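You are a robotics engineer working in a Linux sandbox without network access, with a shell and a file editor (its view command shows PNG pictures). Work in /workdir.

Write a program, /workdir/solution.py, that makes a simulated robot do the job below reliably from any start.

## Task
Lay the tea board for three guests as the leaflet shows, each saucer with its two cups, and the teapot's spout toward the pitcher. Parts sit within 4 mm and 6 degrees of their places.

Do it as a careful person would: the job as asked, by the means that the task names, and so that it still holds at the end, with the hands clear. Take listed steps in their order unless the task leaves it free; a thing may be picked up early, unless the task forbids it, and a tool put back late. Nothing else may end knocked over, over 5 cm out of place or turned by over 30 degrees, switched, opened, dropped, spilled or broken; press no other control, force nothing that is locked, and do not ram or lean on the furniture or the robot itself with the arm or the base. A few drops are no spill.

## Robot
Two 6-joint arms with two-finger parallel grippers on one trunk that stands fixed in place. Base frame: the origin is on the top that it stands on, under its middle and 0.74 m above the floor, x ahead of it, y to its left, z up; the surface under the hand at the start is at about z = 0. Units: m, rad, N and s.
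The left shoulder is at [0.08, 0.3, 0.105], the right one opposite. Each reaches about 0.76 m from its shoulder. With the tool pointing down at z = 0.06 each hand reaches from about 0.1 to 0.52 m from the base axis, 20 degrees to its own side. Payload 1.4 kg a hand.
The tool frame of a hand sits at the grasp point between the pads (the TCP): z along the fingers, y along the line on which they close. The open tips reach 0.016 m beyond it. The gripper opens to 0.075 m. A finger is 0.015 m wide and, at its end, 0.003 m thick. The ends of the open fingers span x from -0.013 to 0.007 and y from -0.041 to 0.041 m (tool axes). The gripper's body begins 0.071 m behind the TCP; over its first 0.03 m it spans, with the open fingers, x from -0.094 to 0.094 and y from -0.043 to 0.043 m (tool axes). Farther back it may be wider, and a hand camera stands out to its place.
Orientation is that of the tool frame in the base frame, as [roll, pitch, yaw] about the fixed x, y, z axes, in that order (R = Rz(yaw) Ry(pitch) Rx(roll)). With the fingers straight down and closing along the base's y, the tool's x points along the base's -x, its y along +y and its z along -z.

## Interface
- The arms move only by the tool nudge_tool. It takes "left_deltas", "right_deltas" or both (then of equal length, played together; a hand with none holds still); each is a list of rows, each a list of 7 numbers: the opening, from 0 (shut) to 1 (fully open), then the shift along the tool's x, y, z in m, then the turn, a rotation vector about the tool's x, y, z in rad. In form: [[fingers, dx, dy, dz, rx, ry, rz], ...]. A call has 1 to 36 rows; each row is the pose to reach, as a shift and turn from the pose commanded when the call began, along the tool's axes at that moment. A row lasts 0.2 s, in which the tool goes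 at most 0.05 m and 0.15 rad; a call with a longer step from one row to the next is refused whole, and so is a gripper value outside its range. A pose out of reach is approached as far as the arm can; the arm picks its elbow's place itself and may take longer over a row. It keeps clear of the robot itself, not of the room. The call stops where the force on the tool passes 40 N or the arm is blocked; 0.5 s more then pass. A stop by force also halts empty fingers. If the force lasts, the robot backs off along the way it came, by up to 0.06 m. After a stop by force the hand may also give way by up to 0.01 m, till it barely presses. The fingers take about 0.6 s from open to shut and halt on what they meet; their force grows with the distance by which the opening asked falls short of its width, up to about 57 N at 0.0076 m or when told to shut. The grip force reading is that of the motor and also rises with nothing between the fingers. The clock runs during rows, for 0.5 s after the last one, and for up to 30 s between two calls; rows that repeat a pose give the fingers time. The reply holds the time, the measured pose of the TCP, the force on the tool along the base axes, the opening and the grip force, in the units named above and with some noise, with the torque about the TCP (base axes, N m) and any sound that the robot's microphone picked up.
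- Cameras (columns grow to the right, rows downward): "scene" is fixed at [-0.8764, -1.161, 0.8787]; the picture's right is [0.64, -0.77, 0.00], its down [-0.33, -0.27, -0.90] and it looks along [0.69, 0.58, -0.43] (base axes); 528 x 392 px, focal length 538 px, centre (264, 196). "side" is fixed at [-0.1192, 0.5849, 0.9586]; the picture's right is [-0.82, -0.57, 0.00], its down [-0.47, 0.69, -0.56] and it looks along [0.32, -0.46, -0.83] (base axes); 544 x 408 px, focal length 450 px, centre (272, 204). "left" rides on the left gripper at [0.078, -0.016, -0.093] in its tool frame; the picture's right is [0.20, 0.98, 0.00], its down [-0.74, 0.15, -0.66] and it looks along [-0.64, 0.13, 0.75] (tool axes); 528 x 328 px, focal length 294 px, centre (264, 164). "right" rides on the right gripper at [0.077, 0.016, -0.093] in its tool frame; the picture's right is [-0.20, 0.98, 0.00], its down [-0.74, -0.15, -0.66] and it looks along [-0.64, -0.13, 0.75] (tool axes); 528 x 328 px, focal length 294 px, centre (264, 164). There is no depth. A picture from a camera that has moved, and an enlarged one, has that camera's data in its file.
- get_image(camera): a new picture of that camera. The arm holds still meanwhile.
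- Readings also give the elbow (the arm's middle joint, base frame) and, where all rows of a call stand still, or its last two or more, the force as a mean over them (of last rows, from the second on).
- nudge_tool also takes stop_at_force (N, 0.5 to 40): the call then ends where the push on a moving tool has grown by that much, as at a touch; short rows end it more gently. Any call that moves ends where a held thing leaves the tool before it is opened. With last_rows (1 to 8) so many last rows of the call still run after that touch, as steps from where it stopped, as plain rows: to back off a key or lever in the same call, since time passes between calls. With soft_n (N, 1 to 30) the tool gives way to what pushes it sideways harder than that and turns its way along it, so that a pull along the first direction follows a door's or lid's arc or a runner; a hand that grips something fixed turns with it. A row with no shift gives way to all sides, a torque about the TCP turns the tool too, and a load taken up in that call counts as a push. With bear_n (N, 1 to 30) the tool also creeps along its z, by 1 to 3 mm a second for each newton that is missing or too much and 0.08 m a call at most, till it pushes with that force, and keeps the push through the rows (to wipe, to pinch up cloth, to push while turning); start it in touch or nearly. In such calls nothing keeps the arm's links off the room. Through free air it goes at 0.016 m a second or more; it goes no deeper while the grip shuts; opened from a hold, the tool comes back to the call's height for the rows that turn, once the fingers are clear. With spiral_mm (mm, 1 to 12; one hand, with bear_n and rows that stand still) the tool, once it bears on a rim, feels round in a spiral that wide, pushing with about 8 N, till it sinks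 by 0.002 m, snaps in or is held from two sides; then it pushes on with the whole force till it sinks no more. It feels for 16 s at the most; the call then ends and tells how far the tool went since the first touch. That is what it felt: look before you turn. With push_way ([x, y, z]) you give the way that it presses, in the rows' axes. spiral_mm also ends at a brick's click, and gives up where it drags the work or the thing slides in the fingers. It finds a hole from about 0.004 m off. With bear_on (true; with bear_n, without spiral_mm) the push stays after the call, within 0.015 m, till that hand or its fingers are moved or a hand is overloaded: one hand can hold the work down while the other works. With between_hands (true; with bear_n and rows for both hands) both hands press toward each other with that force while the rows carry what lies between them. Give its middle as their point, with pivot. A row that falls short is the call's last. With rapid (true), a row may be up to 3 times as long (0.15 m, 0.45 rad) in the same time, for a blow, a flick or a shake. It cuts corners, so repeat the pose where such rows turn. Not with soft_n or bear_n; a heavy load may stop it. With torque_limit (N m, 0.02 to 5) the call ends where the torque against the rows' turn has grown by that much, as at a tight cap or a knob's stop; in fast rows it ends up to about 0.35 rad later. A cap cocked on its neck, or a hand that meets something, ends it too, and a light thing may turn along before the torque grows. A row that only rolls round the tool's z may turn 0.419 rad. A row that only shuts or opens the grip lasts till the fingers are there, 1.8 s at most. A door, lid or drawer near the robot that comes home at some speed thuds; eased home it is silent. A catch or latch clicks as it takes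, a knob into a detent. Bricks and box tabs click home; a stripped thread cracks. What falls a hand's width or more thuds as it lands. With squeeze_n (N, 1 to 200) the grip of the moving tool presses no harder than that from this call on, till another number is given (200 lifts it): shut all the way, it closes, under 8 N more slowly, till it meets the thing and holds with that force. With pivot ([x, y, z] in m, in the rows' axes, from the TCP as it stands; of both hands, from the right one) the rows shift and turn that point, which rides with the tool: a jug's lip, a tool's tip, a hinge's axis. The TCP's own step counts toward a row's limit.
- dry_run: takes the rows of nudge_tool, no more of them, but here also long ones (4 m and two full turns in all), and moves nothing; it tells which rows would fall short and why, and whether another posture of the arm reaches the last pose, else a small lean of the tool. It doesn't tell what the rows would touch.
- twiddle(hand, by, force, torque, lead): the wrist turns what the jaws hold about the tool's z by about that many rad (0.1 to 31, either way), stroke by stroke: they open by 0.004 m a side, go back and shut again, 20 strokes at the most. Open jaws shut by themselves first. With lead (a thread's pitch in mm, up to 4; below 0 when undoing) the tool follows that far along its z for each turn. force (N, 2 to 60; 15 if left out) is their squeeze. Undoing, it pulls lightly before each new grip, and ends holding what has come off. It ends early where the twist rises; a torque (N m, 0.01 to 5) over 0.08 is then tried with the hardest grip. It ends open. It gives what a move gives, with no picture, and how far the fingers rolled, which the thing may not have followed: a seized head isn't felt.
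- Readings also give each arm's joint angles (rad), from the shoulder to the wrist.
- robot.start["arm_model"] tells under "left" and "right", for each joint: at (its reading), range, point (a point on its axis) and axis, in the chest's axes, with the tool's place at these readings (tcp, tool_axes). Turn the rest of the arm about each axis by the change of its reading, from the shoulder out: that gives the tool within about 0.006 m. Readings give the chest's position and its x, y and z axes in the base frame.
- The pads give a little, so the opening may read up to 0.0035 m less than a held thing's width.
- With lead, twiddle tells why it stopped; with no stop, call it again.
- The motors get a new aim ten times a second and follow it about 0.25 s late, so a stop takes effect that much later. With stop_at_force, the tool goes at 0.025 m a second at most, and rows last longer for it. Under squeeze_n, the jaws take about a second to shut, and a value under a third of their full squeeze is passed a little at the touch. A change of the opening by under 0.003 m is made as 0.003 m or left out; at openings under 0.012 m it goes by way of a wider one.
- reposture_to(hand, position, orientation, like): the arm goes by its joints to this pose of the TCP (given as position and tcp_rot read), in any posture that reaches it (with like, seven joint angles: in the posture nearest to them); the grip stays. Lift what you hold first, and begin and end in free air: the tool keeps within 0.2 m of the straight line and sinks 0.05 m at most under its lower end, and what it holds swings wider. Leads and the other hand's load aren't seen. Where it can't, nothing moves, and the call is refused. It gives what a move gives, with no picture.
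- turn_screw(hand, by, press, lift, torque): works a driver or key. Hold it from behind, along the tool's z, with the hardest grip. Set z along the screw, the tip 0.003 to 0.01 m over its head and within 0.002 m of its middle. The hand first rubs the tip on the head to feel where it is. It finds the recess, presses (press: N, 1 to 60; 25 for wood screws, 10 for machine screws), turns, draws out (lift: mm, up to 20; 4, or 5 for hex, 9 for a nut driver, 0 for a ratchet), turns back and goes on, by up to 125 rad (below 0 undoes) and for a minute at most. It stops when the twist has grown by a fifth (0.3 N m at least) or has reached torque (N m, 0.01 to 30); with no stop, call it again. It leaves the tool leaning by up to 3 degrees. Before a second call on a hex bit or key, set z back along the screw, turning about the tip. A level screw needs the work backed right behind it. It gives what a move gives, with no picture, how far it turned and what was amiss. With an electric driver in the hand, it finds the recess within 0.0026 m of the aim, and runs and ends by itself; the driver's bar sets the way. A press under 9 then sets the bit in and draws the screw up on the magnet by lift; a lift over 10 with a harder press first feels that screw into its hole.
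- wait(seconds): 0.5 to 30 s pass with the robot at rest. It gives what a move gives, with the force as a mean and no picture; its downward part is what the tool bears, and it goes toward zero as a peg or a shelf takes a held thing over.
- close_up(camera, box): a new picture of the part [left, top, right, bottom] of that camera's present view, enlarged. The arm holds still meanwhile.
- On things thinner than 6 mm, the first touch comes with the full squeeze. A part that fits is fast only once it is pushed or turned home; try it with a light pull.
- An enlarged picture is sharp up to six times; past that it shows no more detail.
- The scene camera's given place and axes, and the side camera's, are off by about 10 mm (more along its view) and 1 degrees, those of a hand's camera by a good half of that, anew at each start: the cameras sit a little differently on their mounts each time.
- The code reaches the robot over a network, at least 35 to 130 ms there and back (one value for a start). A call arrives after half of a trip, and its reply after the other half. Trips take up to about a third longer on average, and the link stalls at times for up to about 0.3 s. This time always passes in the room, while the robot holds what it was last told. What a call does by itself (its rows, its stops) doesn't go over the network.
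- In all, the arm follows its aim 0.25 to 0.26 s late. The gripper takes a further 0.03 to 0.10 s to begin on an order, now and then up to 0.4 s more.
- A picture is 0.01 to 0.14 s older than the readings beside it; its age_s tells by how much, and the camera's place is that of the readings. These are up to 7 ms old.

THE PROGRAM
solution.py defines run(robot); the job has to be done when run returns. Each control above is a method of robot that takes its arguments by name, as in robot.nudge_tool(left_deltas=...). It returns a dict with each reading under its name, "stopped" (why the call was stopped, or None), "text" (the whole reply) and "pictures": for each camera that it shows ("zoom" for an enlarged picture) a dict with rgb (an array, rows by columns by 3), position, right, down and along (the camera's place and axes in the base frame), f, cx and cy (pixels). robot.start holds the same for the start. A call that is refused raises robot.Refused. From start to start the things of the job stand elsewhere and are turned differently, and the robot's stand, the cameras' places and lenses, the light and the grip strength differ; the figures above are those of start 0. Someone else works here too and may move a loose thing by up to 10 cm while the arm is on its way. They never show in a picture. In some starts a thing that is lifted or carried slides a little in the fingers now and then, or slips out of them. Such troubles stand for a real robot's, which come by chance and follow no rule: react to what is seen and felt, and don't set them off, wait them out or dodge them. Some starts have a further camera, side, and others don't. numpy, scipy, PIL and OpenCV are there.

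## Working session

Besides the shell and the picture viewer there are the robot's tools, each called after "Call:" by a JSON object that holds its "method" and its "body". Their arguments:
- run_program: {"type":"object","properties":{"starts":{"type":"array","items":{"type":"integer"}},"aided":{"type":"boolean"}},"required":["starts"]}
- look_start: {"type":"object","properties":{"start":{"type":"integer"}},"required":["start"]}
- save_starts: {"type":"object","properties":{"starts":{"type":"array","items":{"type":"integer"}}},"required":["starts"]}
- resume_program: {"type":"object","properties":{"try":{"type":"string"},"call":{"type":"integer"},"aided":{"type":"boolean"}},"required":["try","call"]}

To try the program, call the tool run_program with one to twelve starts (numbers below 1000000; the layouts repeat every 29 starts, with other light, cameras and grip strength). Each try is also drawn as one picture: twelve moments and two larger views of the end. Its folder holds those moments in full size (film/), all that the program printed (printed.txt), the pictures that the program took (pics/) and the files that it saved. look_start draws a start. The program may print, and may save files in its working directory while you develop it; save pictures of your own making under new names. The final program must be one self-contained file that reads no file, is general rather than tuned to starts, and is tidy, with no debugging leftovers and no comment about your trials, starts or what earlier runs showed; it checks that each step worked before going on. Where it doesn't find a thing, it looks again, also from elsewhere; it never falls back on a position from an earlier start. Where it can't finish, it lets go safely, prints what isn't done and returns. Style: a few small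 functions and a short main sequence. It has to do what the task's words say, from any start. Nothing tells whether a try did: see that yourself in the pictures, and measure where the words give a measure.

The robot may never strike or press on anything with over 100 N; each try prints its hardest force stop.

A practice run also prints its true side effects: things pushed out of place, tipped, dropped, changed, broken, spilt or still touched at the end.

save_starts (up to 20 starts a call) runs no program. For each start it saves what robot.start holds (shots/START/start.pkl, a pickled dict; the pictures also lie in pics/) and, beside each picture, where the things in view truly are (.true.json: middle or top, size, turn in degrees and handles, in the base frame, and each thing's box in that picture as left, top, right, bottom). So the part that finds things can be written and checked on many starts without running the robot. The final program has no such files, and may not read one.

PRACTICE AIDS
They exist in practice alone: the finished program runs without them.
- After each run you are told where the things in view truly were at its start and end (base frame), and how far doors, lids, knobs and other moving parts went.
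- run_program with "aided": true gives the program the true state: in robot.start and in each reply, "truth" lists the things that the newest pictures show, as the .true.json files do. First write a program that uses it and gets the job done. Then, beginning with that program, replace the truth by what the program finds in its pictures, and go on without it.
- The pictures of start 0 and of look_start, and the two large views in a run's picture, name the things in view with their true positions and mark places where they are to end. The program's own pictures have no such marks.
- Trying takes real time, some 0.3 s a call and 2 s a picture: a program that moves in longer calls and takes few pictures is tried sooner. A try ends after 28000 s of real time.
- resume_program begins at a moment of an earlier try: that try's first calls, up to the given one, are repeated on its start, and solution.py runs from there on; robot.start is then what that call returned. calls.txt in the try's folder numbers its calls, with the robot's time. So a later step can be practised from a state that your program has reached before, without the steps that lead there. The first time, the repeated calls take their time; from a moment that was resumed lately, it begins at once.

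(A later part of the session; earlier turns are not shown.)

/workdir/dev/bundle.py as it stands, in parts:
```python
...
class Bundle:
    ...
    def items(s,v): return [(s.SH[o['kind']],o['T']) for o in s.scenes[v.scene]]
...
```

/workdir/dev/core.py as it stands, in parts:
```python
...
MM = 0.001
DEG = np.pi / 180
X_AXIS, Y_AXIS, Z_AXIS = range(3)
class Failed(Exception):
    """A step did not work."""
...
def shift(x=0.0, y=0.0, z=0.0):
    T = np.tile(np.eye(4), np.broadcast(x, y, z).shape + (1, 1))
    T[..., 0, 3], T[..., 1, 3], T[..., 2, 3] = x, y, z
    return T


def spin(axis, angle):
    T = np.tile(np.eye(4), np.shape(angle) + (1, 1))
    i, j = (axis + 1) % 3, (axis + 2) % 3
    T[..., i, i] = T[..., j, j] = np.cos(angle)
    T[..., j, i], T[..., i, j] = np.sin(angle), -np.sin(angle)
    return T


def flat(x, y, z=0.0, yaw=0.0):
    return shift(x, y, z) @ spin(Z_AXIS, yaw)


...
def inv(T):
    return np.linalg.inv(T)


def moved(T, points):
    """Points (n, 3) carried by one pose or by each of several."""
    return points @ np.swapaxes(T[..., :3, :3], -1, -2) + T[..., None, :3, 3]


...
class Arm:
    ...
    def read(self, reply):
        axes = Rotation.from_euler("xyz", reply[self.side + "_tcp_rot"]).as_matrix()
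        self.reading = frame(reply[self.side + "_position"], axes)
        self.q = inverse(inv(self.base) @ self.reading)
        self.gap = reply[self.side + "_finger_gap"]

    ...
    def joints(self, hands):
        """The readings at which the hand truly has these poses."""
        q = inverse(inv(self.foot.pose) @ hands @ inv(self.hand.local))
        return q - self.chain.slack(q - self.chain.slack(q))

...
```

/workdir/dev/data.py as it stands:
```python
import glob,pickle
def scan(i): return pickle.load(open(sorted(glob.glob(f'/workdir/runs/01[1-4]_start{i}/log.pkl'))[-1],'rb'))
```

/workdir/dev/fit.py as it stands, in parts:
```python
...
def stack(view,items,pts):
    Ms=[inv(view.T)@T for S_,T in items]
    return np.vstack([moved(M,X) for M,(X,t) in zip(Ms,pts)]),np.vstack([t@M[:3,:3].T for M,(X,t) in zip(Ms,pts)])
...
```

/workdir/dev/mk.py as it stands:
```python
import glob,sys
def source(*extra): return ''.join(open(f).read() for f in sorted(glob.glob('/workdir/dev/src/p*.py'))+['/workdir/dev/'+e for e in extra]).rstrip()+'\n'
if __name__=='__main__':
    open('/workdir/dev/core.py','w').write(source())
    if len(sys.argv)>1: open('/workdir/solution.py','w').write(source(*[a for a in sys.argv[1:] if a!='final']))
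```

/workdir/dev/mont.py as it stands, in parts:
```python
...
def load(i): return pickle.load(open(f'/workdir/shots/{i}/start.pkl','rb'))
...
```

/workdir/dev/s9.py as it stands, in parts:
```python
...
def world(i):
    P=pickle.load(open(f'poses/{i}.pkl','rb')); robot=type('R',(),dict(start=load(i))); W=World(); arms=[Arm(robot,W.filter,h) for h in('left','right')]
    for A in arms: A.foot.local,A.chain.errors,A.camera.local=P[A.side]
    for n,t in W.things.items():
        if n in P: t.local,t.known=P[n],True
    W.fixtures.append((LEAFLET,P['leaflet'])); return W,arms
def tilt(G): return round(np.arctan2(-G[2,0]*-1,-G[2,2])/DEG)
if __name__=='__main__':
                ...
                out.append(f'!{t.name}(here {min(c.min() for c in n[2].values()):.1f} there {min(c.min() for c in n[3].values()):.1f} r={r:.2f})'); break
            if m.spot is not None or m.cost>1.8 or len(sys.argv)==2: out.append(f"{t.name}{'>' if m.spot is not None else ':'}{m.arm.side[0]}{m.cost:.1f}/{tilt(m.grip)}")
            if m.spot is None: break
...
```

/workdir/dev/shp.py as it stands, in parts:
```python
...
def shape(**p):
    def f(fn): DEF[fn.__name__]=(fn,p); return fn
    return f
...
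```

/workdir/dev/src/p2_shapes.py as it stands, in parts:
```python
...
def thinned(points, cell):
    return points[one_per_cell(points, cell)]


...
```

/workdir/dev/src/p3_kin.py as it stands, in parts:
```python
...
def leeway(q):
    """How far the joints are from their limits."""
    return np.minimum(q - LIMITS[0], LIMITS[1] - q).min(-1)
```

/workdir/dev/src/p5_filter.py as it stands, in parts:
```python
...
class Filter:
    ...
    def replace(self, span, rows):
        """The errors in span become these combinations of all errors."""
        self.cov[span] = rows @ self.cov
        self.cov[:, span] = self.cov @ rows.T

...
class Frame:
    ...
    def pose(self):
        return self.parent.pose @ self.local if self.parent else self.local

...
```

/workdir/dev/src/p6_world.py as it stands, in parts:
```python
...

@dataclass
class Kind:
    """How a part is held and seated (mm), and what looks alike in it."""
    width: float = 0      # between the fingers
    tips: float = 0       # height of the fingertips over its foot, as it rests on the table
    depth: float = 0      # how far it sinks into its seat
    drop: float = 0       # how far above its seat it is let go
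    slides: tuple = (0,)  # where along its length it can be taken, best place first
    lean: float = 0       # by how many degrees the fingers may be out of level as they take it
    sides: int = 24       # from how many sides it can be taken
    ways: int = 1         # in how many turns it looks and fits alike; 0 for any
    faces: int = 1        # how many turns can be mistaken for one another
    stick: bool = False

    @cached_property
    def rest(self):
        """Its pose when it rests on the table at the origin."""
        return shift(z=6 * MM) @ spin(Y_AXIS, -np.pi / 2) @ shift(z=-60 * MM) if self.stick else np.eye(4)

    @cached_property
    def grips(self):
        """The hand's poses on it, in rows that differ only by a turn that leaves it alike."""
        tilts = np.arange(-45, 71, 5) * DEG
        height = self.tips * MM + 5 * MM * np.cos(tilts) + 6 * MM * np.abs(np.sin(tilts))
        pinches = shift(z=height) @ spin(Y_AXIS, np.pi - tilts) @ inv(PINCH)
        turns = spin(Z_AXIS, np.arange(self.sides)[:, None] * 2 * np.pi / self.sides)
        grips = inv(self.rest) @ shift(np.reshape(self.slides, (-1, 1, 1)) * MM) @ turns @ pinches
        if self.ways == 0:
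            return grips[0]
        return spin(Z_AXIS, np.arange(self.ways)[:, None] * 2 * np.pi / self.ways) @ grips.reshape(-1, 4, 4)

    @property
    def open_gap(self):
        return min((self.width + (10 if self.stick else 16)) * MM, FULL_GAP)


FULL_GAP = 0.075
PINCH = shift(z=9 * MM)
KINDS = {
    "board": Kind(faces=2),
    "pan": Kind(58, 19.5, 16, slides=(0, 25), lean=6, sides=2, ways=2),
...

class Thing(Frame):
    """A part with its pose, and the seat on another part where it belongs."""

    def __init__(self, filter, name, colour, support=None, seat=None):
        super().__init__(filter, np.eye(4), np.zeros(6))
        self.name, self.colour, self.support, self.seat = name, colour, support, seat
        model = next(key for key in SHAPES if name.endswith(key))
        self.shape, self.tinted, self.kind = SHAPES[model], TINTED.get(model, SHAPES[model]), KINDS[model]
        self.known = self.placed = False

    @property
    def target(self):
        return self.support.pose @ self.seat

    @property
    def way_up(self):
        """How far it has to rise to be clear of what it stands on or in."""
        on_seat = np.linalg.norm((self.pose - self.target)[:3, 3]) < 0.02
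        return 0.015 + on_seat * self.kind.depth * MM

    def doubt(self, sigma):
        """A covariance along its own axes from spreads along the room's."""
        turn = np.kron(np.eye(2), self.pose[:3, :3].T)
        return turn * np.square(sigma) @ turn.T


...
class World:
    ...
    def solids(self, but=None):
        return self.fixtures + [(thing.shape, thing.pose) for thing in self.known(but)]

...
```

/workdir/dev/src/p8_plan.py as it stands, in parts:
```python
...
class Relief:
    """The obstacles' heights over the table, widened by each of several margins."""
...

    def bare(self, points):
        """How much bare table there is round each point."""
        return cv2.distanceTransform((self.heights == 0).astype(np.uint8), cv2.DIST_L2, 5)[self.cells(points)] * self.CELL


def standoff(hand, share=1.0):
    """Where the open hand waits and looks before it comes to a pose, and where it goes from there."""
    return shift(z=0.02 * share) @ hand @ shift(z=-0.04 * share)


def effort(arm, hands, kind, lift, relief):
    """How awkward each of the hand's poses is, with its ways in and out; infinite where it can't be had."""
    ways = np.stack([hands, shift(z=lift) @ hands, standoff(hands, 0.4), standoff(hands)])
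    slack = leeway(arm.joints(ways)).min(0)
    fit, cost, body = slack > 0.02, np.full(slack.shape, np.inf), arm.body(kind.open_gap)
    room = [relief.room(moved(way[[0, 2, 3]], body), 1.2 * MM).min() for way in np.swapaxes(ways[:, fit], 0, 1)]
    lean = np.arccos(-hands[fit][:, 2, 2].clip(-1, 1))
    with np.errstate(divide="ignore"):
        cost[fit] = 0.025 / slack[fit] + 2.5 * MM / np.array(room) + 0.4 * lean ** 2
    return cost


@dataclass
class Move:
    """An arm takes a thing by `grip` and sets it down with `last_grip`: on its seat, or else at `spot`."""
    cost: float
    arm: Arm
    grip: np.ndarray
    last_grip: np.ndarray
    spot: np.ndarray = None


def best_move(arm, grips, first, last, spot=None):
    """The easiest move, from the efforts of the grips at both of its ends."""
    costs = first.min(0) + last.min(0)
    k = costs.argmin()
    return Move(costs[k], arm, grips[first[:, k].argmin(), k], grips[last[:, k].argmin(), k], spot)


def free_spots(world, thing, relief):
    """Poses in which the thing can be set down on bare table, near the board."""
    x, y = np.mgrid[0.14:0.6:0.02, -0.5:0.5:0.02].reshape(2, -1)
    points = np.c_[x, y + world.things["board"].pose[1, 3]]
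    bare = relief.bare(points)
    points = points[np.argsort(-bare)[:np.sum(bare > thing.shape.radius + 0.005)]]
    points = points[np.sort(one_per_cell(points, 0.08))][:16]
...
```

```bash
cd /workdir/dev; python - <<'E'
s=open('src/p6_world.py').read()
a=s.index('@dataclass\nclass Kind'); b=s.index('class Thing(Frame)')
s=s[:a]+'''@dataclass
class Kind:
    """How a part is held and seated (mm), and what looks alike in it."""
    width: float = 0      # between the fingers
    tips: float = 0       # height of the fingertips as it rests on the table
    depth: float = 0      # how far it sinks into its seat
    drop: float = 0       # how far above its seat it is let go
    slides: tuple = (0,)  # where along its length it can be taken, best place first
    lean: float = 0       # by how many degrees the fingers may be out of level as they take it
    sides: int = 24       # from how many sides it can be taken
    ways: int = 1         # in how many turns it looks and fits alike; 0 for any
    faces: int = 1        # how many turns can be mistaken for one another
    stick: float = 0      # for what rests lying: how far its middle is from its foot

    @cached_property
    def rest(self):
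        """Its pose when it rests on the table at the origin."""
        return shift(z=6 * MM) @ spin(Y_AXIS, -np.pi / 2) @ shift(z=-self.stick * MM) if self.stick else np.eye(4)

    @property
    def open_gap(self):
        return min((self.width + (11 if self.stick else 16)) * MM, FULL_GAP)

    def grips(self, leans=(0,)):
        """The hand's poses on it and their drawbacks. Those in one column hold it alike."""
        tilt, turn = np.arange(-45, 71, 5) * DEG, np.linspace(0, 2 * np.pi, self.sides, endpoint=False)[:, None]
        slide, lean = np.reshape(self.slides, (-1, 1, 1)) * MM, np.reshape(leans, (-1, 1, 1, 1, 1)) * self.lean * DEG
        height = np.maximum(self.tips * MM, 1.8 * MM + (self.open_gap / 2 + 3 * MM) * np.abs(np.sin(lean)))
        height = height + 5 * MM * np.cos(tilt) + 6 * MM * np.abs(np.sin(tilt))
        grips = flat(slide, 0, height, turn) @ spin(X_AXIS, lean) @ spin(Y_AXIS, np.pi - tilt) @ inv(PINCH)
        alike = spin(Z_AXIS, np.linspace(0, 2 * np.pi, self.ways or 1, endpoint=False)[:, None, None, None])
        grips = alike @ inv(self.rest) @ grips
        drawback = np.broadcast_to(0.25 * (slide != slide[0]) + 2 * np.abs(lean), grips.shape[:-2])
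        rows = len(leans) * (self.ways or self.sides)
        return grips.reshape(rows, -1, 4, 4), drawback.reshape(rows, -1)


FULL_GAP = 0.075
PINCH = shift(z=9 * MM)
KINDS = {
    "board": Kind(faces=2),
    "pan": Kind(58, 19.5, 16, slides=(0, 25), lean=6, sides=2, ways=2),
    "grate": Kind(58, 7.5, 5, slides=(0, 25), lean=5, sides=2, ways=2),
    "teapot": Kind(52, 51.5, 4, faces=6),
    "infuser": Kind(51, 42, 44, drop=6, ways=0),
    "lid": Kind(14, 20, 7, ways=0),
    "pitcher": Kind(55, 45, 4, faces=10),
    "strainer": Kind(57, 9.5, 7, ways=0),
    "block": Kind(30, 32, 10, slides=(0, 16), lean=14, sides=2, ways=2),
    "scoop": Kind(12, 1.8, 40, drop=15, slides=(12, -5), lean=16, sides=2, faces=2, stick=69),
    "brush": Kind(12, 1.8, 40, drop=15, slides=(-9, -26), lean=16, sides=2, ways=4, faces=2, stick=48),
    "saucer": Kind(50, 5.5, 3, slides=(0, -22, 22), lean=5, sides=2, faces=2),
    "aroma cup": Kind(30, 34, 3, ways=0),
    "tasting cup": Kind(46, 20, 3, ways=0),
}


'''+s[b:]
open('src/p6_world.py','w').write(s)

s=open('src/p8_plan.py').read()
a=s.index('    def bare(self'); 
s=s[:a].rstrip()+'''


def standoff(hand, share=1.0):
    """Where the open hand waits and looks before it comes to a pose, and where it goes from there."""
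    return shift(z=0.02 * share) @ hand @ shift(z=-0.04 * share)


def effort(arm, hands, kind, lift, relief, most=2000):
    """How awkward each of the hand's poses is, with its ways in and out; infinite where it can't be had."""
    ways = np.stack([hands, standoff(hands, 0.4), standoff(hands), shift(z=lift) @ hands]).reshape(4, -1, 4, 4)
    slack = leeway(arm.joints(ways[0]))
    slack[slack > 0] = leeway(arm.joints(ways[:, slack > 0])).min(0)
    strain = 0.02 / np.maximum(slack, 1e-9) + 0.4 * np.arccos(-ways[0, :, 2, 2].clip(-1, 1)) ** 2
    cost, body = np.full(len(slack), np.inf), arm.body(kind.open_gap)
    for k in np.argsort(strain)[:min(most, np.sum(slack > 0.005))]:
        room = relief.room(moved(ways[:3, k], body), 1.2 * MM).min()
        cost[k] = strain[k] + 2.5 * MM / room if room else np.inf
    return cost.reshape(hands.shape[:-2])


@dataclass
class Move:
    """An arm takes a thing at `pick` and sets it down, held at `grip`, on its seat or else at `spot`."""
    cost: float
    arm: Arm
    pick: np.ndarray
    grip: np.ndarray
    spot: np.ndarray = None


def best_move(arm, picks, first, grips, last, spot=None):
    """The easiest move, from the efforts of the grips at both of its ends."""
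    costs = first.min(0) + last.min(0)
    k = costs.argmin()
    return Move(costs[k], arm, picks[first[:, k].argmin(), k], grips[last[:, k].argmin(), k], spot)


def free_spots(thing, relief):
    """Poses, in random order, in which the thing can be set down on bare table."""
    x, y, yaw = np.random.default_rng(0).uniform([0.12, -0.5, 0], [0.52, 0.5, 2 * np.pi], (3000, 3)).T
    spots = flat(x, y, 0, yaw) @ thing.kind.rest
    outline = thinned(thing.shape.skin, 15 * MM)
    return [spot for spot in spots if relief.room(moved(spot, outline) * [1, 1, 0], -0.1 * MM) > 0.014]


def plan_move(world, arms, thing):
    """The move that takes the thing to its seat or, failing that, to a spot from where one does."""
    kind, others = thing.kind, world.solids(but=thing)
    relief, around = Relief(others), Relief(others + [(thing.shape, thing.pose)])
    grips, _ = kind.grips()
    picks, drawbacks = kind.grips((0, -0.5, 0.5, -1, 1) if kind.lean else (0,))
    here = {arm: effort(arm, thing.pose @ picks, kind, thing.way_up, around) + drawbacks for arm in arms}
    there = {arm: effort(arm, shift(z=kind.drop * MM) @ thing.target @ grips, kind,
                         (kind.depth - kind.drop + 12) * MM, relief) for arm in arms}
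    best = min((best_move(arm, picks, here[arm], grips, there[arm]) for arm in arms), key=lambda move: move.cost)

    def leg(spot, ends):
        """The easiest move between a spot and the place where the grips have the efforts `ends`."""
        moves = []
        for arm in arms:
            some = np.argsort(ends[arm].min(0))[:min(12, np.isfinite(ends[arm].min(0)).sum())]
            costs = effort(arm, spot @ grips[:, some], kind, 0.02, relief, most=6)
            if np.isfinite(costs).any():
                moves.append(best_move(arm, picks[:, some], ends[arm][:, some], grips[:, some], costs, spot))
        return min(moves, key=lambda move: move.cost, default=None)

    least = sum(min(costs.min() for costs in ends.values()) for ends in (here, there)) + 1.6
    for spot in free_spots(thing, relief)[:400] if best.cost > least else []:
        second = leg(spot, there)
        first = second and second.cost + 1 < best.cost and leg(spot, here)
        if first and first.cost + second.cost + 0.6 < best.cost:
            best, first.cost = first, first.cost + second.cost + 0.6
        if best.cost < least + 0.3:
            break
    note("plan", thing, here, there, best)
    if best.cost == np.inf:
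        raise Failed("no hand can take it to its place")
    return best
'''
open('src/p8_plan.py','w').write(s)
s=open('s1.py').read().replace('th.rest','th.kind.rest'); open('s1.py','w').write(s)
s=open('s9.py').read().replace("def tilt(G): return round(np.arctan2(-G[2,0]*-1,-G[2,2])/DEG)","def tilt(G): return round(np.arctan2(-G[2,0],-G[2,2])/DEG)").replace("{tilt(m.grip)}","{tilt(t.pose@m.pick)},{tilt((t.target if m.spot is None else m.spot)@m.grip)}"); open('s9.py','w').write(s)
E
python mk.py; export OMP_NUM_THREADS=1 OPENBLAS_NUM_THREADS=1; (python s9.py $(seq 0 14) > o1.txt 2>&1 & python s9.py $(seq 15 28) > o2.txt 2>&1; wait); cat o1.txt o2.txt
```

```text
0 5 s pitcher>r2.3/45,45 block:r1.8/45,45 scoop>l3.5/-5,-5 scoop:l1.9/-20,70 brush>r3.2/0,0
1 4 s scoop>r3.4/-5,-5 white saucer>r2.0/5,5
2 4 s scoop:l1.8/-35,55 brush>r3.2/35,35
3 5 s grate>r1.9/15,15 scoop>l3.0/10,10 brush>l2.9/5,5 !white saucer(here inf there 0.2 r=0.46)
4 4 s block:l2.1/35,35 scoop>l3.1/0,0 brush>l3.0/-5,-5 !blue aroma cup(here inf there 0.2 r=0.72)
5 5 s block>r1.9/15,15 scoop>l2.8/-10,-10 brush>r3.1/25,25 brush:l2.0/-20,70 !white saucer(here inf there 0.2 r=0.62)
6 4 s !pitcher(here inf there 0.2 r=0.68) scoop:l2.1/-30,60 brush:r1.9/-25,65
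7 4 s !strainer(here inf there 0.2 r=0.63) scoop>l3.1/35,35 scoop:l2.0/-35,55 brush:r2.8/-15,75
8 5 s scoop:l2.1/-20,70 brush:r2.4/40,-50 green saucer>l1.9/0,0 blue saucer>l1.9/15,15
9 4 s scoop:l2.1/-30,60 brush>l3.3/15,15
10 5 s pitcher>l2.0/25,25 scoop>l3.0/-20,-20 brush>l3.1/-10,-10 !green saucer(here inf there 0.2 r=0.66)
11 4 s scoop>r3.3/5,5 scoop:r2.5/-25,65 brush:r2.2/-15,75
12 5 s scoop>r2.8/0,0 brush:r2.1/-35,55 white saucer>l1.8/5,5
13 5 s block>r1.9/20,20 scoop:l2.2/-25,65 brush>l3.1/10,10
14 4 s scoop>r3.5/0,0
15 6 s block>r2.3/-5,-5 scoop>l3.3/15,15 scoop>l2.9/5,5 scoop>l2.9/5,5 brush>l3.1/-20,-20 brush:l1.8/-35,55 blue saucer>r2.1/35,35
16 4 s block>r3.0/5,5 scoop:l1.9/-30,60 brush:r2.6/-15,75 white saucer>l1.8/0,0
17 4 s scoop>r3.3/15,15 scoop:l2.1/-25,65 brush:r1.9/-30,60
18 5 s pitcher>r2.2/40,40 block:r2.1/55,55 scoop:l1.8/-25,65 brush:r1.9/40,-50 white saucer>l2.0/10,10 blue saucer:l2.1/5,5
19 5 s teapot>r2.1/15,15 scoop:l1.9/-30,60 brush>r3.1/30,30 brush:l2.0/-20,70 white saucer:l2.2/-5,-5
20 5 s scoop:l2.1/-25,65 brush>l3.1/25,25 blue saucer>l2.5/-25,-25
21 4 s scoop:l1.9/-25,65 brush>l2.9/-5,-5 white saucer:l2.9/-25,-25
22 5 s pitcher>r2.7/30,30 !strainer(here inf there 0.2 r=0.66) scoop>l3.5/45,45 scoop:l2.1/-35,55 brush:r2.1/-30,60
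23 5 s pan:r2.0/45,45 scoop:l2.3/-20,70 brush>l3.2/-5,-5 white tasting cup>l2.5/50,50
24 5 s scoop:l2.1/-25,65 brush>l2.9/15,15
25 5 s scoop>r3.4/5,5 !green saucer(here 0.6 there inf r=0.16) white saucer>l2.0/10,10
26 5 s block>r1.9/0,0 scoop>l3.2/-10,-10 scoop:l2.1/-35,55 brush>l3.2/30,30 brush:l1.8/-30,60
27 5 s pitcher>r2.3/-30,-30 block>r2.1/5,5 scoop:l1.8/-30,60 blue saucer>l1.8/5,5
28 5 s teapot>r2.2/0,0 scoop:l1.9/-25,65 brush>r3.2/40,40 brush:l1.8/-25,65
```

```bash
cd /workdir/runs; cat 016_start6/solution.py | tail -32; head -c 5000 016_start6/printed.txt; echo; head -c 1500 016_start0/printed.txt
```

```text
            keep, hand = 0.9 * np.exp(-np.linalg.norm(q - self.chain.q) / 0.6), self.hand
            hand.filter.replace(hand.span, keep * np.eye(len(hand.filter.cov))[hand.span])
            hand.filter.cov[hand.span, hand.span] += (1 - keep ** 2) * np.diag(hand.sigma ** 2)
            hand.local = pose_of(keep * step_of(hand.local))
            self.chain.set(q)




import pickle
def run(robot):
    base = shift(0.06, 0.3); LOG = []; st = {}
    def rd(r): return frame(r["left_position"], Rotation.from_euler("xyz", r["left_tcp_rot"]).as_matrix())
    st["aim"] = rd(robot.start)
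    ik = lambda T: inverse(inv(base) @ T)[0]
    def send(qs, tag):
        T = base @ forward(np.array(qs))[:, 6]
        r = robot.nudge_tool(left_deltas=[[0.5, *step_of(inv(st["aim"]) @ P)] for P in T]); st["aim"] = T[-1]
        LOG.append((tag, r["time"], qs[-1], ik(rd(r)), r["left_joint angles"], r["left_ft_force"], r["stopped"])); return ik(rd(r))
    q0 = ik(st["aim"]); q = ik(flat(0.44, 0.2, 0.135, -0.1) @ spin(Y_AXIS, np.pi - 0.45))
    send(np.linspace(q0, q, 30)[1:], "go"); send([q], "hold"); send([q] * 5, "hold")
    a = np.r_[np.arange(1, 9), np.arange(7, -13, -1), np.arange(-11, 1)] * 0.003
    for x in a: send([q + x], "ramp")
    for amp in (0.012, 0.02):
        for sgn in (1, -1):
            send([q + sgn * 0.025], "off"); send([q], "back")
            send([q + sgn * amp * (-0.75) ** k for k in range(10)] + [q], "dither")
    rng = np.random.default_rng(0)
    for k in range(6):
        t = q + rng.normal(0, 0.012, 6); cmd = t.copy(); now = send([cmd], "new")
        for _ in range(5): cmd = cmd + t - now; now = send([cmd], "int"); LOG[-1] += (t,)
    pickle.dump(LOG, open("log.pkl", "wb"))
```

```bash
cd /workdir/dev; python - <<'E'
import pickle,numpy as np
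np.set_printoptions(precision=1,suppress=True,linewidth=200)
for i in (6,0):
    L=pickle.load(open(f'/workdir/runs/016_start{i}/log.pkl','rb'))
    for l in L[:3]+L[3:43:4]+L[43:49]+L[55:67]:
        print(l[0],round(l[1],1),(l[3]-l[2])*1e3,np.array(l[5]), (l[3]-l[7])*1e3 if len(l)>7 else '')
E
```

```text
go 6.5 [ 2.   1.   0.4  3.2 -3.2  5.6] [ 4.7 -0.3  1.1] 
hold 7.2 [ 1.8  0.2  2.1  2.3 -3.1  5.4] [ 3.  -0.2  1.6] 
hold 8.8 [ 1.8  0.2  2.1  2.3 -3.1  5.4] [ 2.7 -0.3  0.8] 
ramp 9.6 [ 2.9 -0.6 -0.1 -1.9 -7.7  3.3] [ 2.1 -0.6  1.6] 
ramp 12.6 [-1.5  3.7 -7.4  3.8 -4.5 -6.2] [-4.1  0.  -1.2] 
ramp 15.7 [ 2.8  6.5 -3.5  3.4 -0.6  0.5] [-2.1  0.  -1.8] 
ramp 18.8 [2.2 3.  1.1 3.6 1.1 4.8] [ 0.7  0.1 -0.8] 
ramp 21.8 [ 2.5  6.6 -3.2  6.3  0.9 10.2] [ 1.  -0.1 -0.3] 
ramp 24.9 [0.4 1.3 2.  4.4 5.  4.5] [ 0.2 -0.1  0. ] 
ramp 28.0 [ 1.5  0.9 -2.1  7.2  1.8  6. ] [-1.2  0.3 -1.8] 
ramp 31.0 [-2.4 -4.5  2.9 -0.5  2.4  2.7] [-0.2  0.4  1. ] 
ramp 34.3 [-1.6 -1.3  2.2 -5.7 -2.9 -3.3] [ 0.5 -1.6  1.6] 
ramp 37.4 [-1.6  1.6 -8.3  1.2 -1.6 -8.1] [ 0.5  0.5 -0.5] 
off 40.4 [-4.1 -1.4 -6.6  0.6 -3.9 -7.1] [ 0.4 -0.9  1.2] 
back 41.2 [0.3 1.  2.2 5.2 2.2 3.8] [ 0.2 -0.5 -1.1] 
dither 44.0 [ 0.6  0.4  5.2 -2.6 -1.   1.8] [ 1.5 -0.1  1.6] 
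off 44.7 [1.5 3.6 4.  2.  7.3 4.9] [-1.4  0.5 -1.9] 
back 45.5 [ 3.7  0.2 -0.3 -4.5 -3.7 -2.1] [ 0.7 -0.5  1.8] 
dither 48.3 [ 2.9  5.2 -5.2  4.4 -4.4  1.9] [-0.1  0.  -0.1] 
new 57.8 [ 1.  -3.2  5.9 -3.5  3.4 -2. ] [-2.5  0.7 -1.8] 
int 58.6 [-1.6 -4.3  7.1 -6.1  8.  -3.5] [-2.1  0.9 -1.4] [-2.6 -1.2  1.2 -2.6  4.6 -1.5]
int 59.4 [-1.8 -6.2  8.5 -9.4  4.6 -2.8] [-1.3  0.5 -1.1] [-0.2 -1.9  1.4 -3.3 -3.4  0.7]
int 60.1 [-1.8  0.5 -1.  -5.   2.5 -0.5] [-2.1  1.  -1.6] [ 0.   6.7 -9.6  4.4 -2.1  2.3]
int 60.9 [-1.   6.5 -9.4 -1.2  0.2  2.5] [0.5 0.  1.2] [ 0.7  6.  -8.3  3.8 -2.4  3. ]
int 61.7 [-0.1  7.  -3.6  1.1 -1.7  1.6] [ 3.7 -0.9  0.7] [ 0.9  0.6  5.7  2.3 -1.8 -0.9]
new 62.4 [ 1.5  2.7  1.9  2.4 -0.7  0.5] [-3.3  0.7 -0.9] 
int 63.2 [ 0.1  2.9  4.4 -2.4 -0.1  1.9] [-3.3  1.3 -1.2] [-1.3  0.3  2.5 -4.7  0.6  1.4]
int 64.0 [-1.2  3.6  2.7 -4.4  0.2  4.3] [ 2.2 -1.1  1.9] [-1.4  0.6 -1.7 -2.   0.3  2.3]
int 64.7 [-2.9  3.6  3.8 -7.3  2.2  2.6] [ 1.9 -1.2  1.5] [-1.7  0.   1.2 -3.   2.1 -1.6]
int 65.5 [ -2.8  -1.1   9.6 -10.2   4.4   0.8] [ 2.6 -0.3  1.7] [ 0.1 -4.7  5.8 -2.9  2.2 -1.8]
int 66.3 [ 1.5 -1.6  4.8 -5.8 -1.2 -0. ] [ 1.7 -0.4  1.4] [ 4.3 -0.5 -4.9  4.4 -5.6 -0.8]
go 6.4 [  1.5   7.9 -11.5  14.8  -6.    4.7] [ 3.3 -1.5  0.9] 
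hold 7.1 [  1.3   8.  -11.6  14.8  -5.9   4.5] [ 2.7 -0.2  0.8] 
hold 8.7 [  1.2   7.7 -11.1  14.7  -5.9   4.4] [ 2.7 -0.4  1.2] 
ramp 9.5 [-0.6  1.6 -2.7  6.1 -3.7  0.5] [3.6 0.2 1.1] 
ramp 12.6 [ 1.  -2.6  3.3  0.  -5.5  0.6] [-3.9  0.7 -2.5] 
ramp 15.6 [-0.   1.   2.7 -0.5 -1.3  0.8] [-1.9  0.3 -1.3] 
ramp 18.7 [ 3.   1.8  3.   2.7 -0.   7.4] [-2.8  0.6 -1.4] 
ramp 21.7 [-0.4  1.9  1.   2.2  3.8  6.1] [ 2.9 -0.1  0.9] 
ramp 24.8 [3.  1.8 1.9 3.7 2.7 5.1] [ 1.   1.  -0.8] 
ramp 27.8 [ 0.6  3.4 -2.9 10.2  6.5  1.3] [-0.6  1.1 -2.3] 
ramp 30.9 [ 1.1 -1.1  0.9  3.   1.8  0. ] [ 3.6 -0.9  2.3] 
ramp 34.0 [-2.1 -1.  -3.1  1.  -3.6 -6.6] [-2.   0.4 -1.2] 
ramp 37.0 [ 1.8  4.3 -5.7  4.6 -5.5 -2.2] [-3.2  1.  -1.2] 
off 40.0 [ 1.6 -3.6  7.3 -7.5 -6.2 -2.9] [-3.   1.1 -1.7] 
back 40.8 [ 1.1  1.5  8.6 -0.3  3.6  2.6] [-1.1  0.4 -1.7] 
dither 43.6 [ 1.5  1.3 -5.4  2.  -0.4  2.9] [-1.1 -0.4 -0.7] 
off 44.3 [ -1.1   7.9 -11.8  16.5   8.5   1.4] [ 1.1  0.1 -1.5] 
back 45.1 [-1.9 -3.9  0.7 -4.2 -1.6 -3.3] [ 1.9 -1.2  1.5] 
dither 47.9 [ 3.7  1.3  1.3  0.1 -2.6  1. ] [-0.3  1.  -1.1] 
new 57.3 [-1.   2.2  2.4  0.2  6.1 -5.2] [ 3.3 -0.5  0.9] 
int 58.1 [ 1.8  2.3  3.1 -1.4  2.  -1.9] [ 1.6 -1.1  0.1] [ 2.9  0.   0.7 -1.6 -4.1  3.3]
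int 58.8 [ 4.2  4.4  0.8 -0.2 -3.1  2.7] [-0.3  0.  -0.6] [ 2.4  2.1 -2.3  1.3 -5.1  4.5]
int 59.6 [-0.2  3.   1.4 -0.1  0.2  5.6] [ 3.2 -0.8  1.2] [-4.5 -1.4  0.6  0.1  3.3  3. ]
int 60.4 [-2.   2.8  0.7  2.   4.   4.6] [ 3.  -0.5  2.7] [-1.7 -0.2 -0.6  2.2  3.8 -1. ]
int 61.1 [-3.4  2.6  0.2  4.2  7.6  3.8] [ 3.1 -0.9  0.4] [-1.5 -0.3 -0.5  2.1  3.7 -0.8]
new 61.9 [-3.3  2.4 -2.   6.3  4.3  0.8] [-4.3  0.9 -1.4] 
int 62.6 [-0.8  4.2 -2.8  3.6  0.4  2.9] [ 2.3 -1.4  1.8] [ 2.5  1.8 -0.8 -2.7 -3.9  2.1]
int 63.4 [-0.5  5.1 -4.7  1.3 -1.1  4.9] [ 2.2 -0.3  0.8] [ 0.3  0.9 -1.9 -2.3 -1.5  2. ]
int 64.2 [-0.9  4.5 -2.  -1.1 -2.6  1.7] [ 2.6 -0.9  1.6] [-0.3 -0.6  2.7 -2.4 -1.5 -3.2]
int 64.9 [ 0.9  2.3  2.7 -3.9 -4.1 -1.5] [ 2.1 -0.5  0.1] [ 1.7 -2.2  4.7 -2.8 -1.5 -3.2]
int 65.7 [ 1.3  1.8  4.  -5.  -5.2 -1.4] [-1.4  0.  -2. ] [ 0.4 -0.5  1.3 -1.1 -1.2  0.1]
```

```bash
cd /workdir/dev; df -h /workdir | tail -1; ls /workdir/runs/011_start0/pics | head -5; head -5 /workdir/runs/011_start0/calls.txt | cut -c1-300; cat /workdir/runs/011_start0/pics/$(ls /workdir/runs/011_start0/pics | grep json | head -1); python - <<'E'
import pickle,glob,numpy as np
from PIL import Image
from data import scan
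L,t=scan(0); f=sorted(glob.glob('/workdir/runs/011_start0/pics/*left.png')); print(f[:3],[np.abs(np.array(Image.open(g))[...,:3].astype(int)-L[0][4]['rgb']).max() for g in f[:3]], {k:v for k,v in L[0][4].items() if k!='rgb'})
E
```

```text
/dev/vda        252G  2.5G   79G   3% /
000_left.json
000_left.png
000_right.json
000_right.png
000_scene.json
1 4.8 s nudge_tool
2 6.8 s nudge_tool
3 6.8 s get_image
4 8.8 s nudge_tool
5 8.8 s get_image
{"position": [0.3211, 0.2806, 0.2262], "right": [-0.2075, 0.9782, -0.0076], "down": [0.7359, 0.1612, 0.6577], "along": [0.6446, 0.1308, -0.7532], "f": 294.5, "cx": 264.0, "cy": 164.0, "age_s": 0.038}['/workdir/runs/011_start0/pics/000_left.png', '/workdir/runs/011_start0/pics/004_left.png', '/workdir/runs/011_start0/pics/006_left.png'] [np.int64(248), np.int64(0), np.int64(184)] {'position': array([0.1099, 0.6174, 0.3795]), 'right': array([ 0.4374, -0.8986, -0.035 ]), 'down': array([-0.899 , -0.438 ,  0.0094]), 'along': array([-0.0237,  0.0273, -0.9993]), 'f': 294.5, 'cx': 264.0, 'cy': 164.0, 'age_s': 0.024}
```

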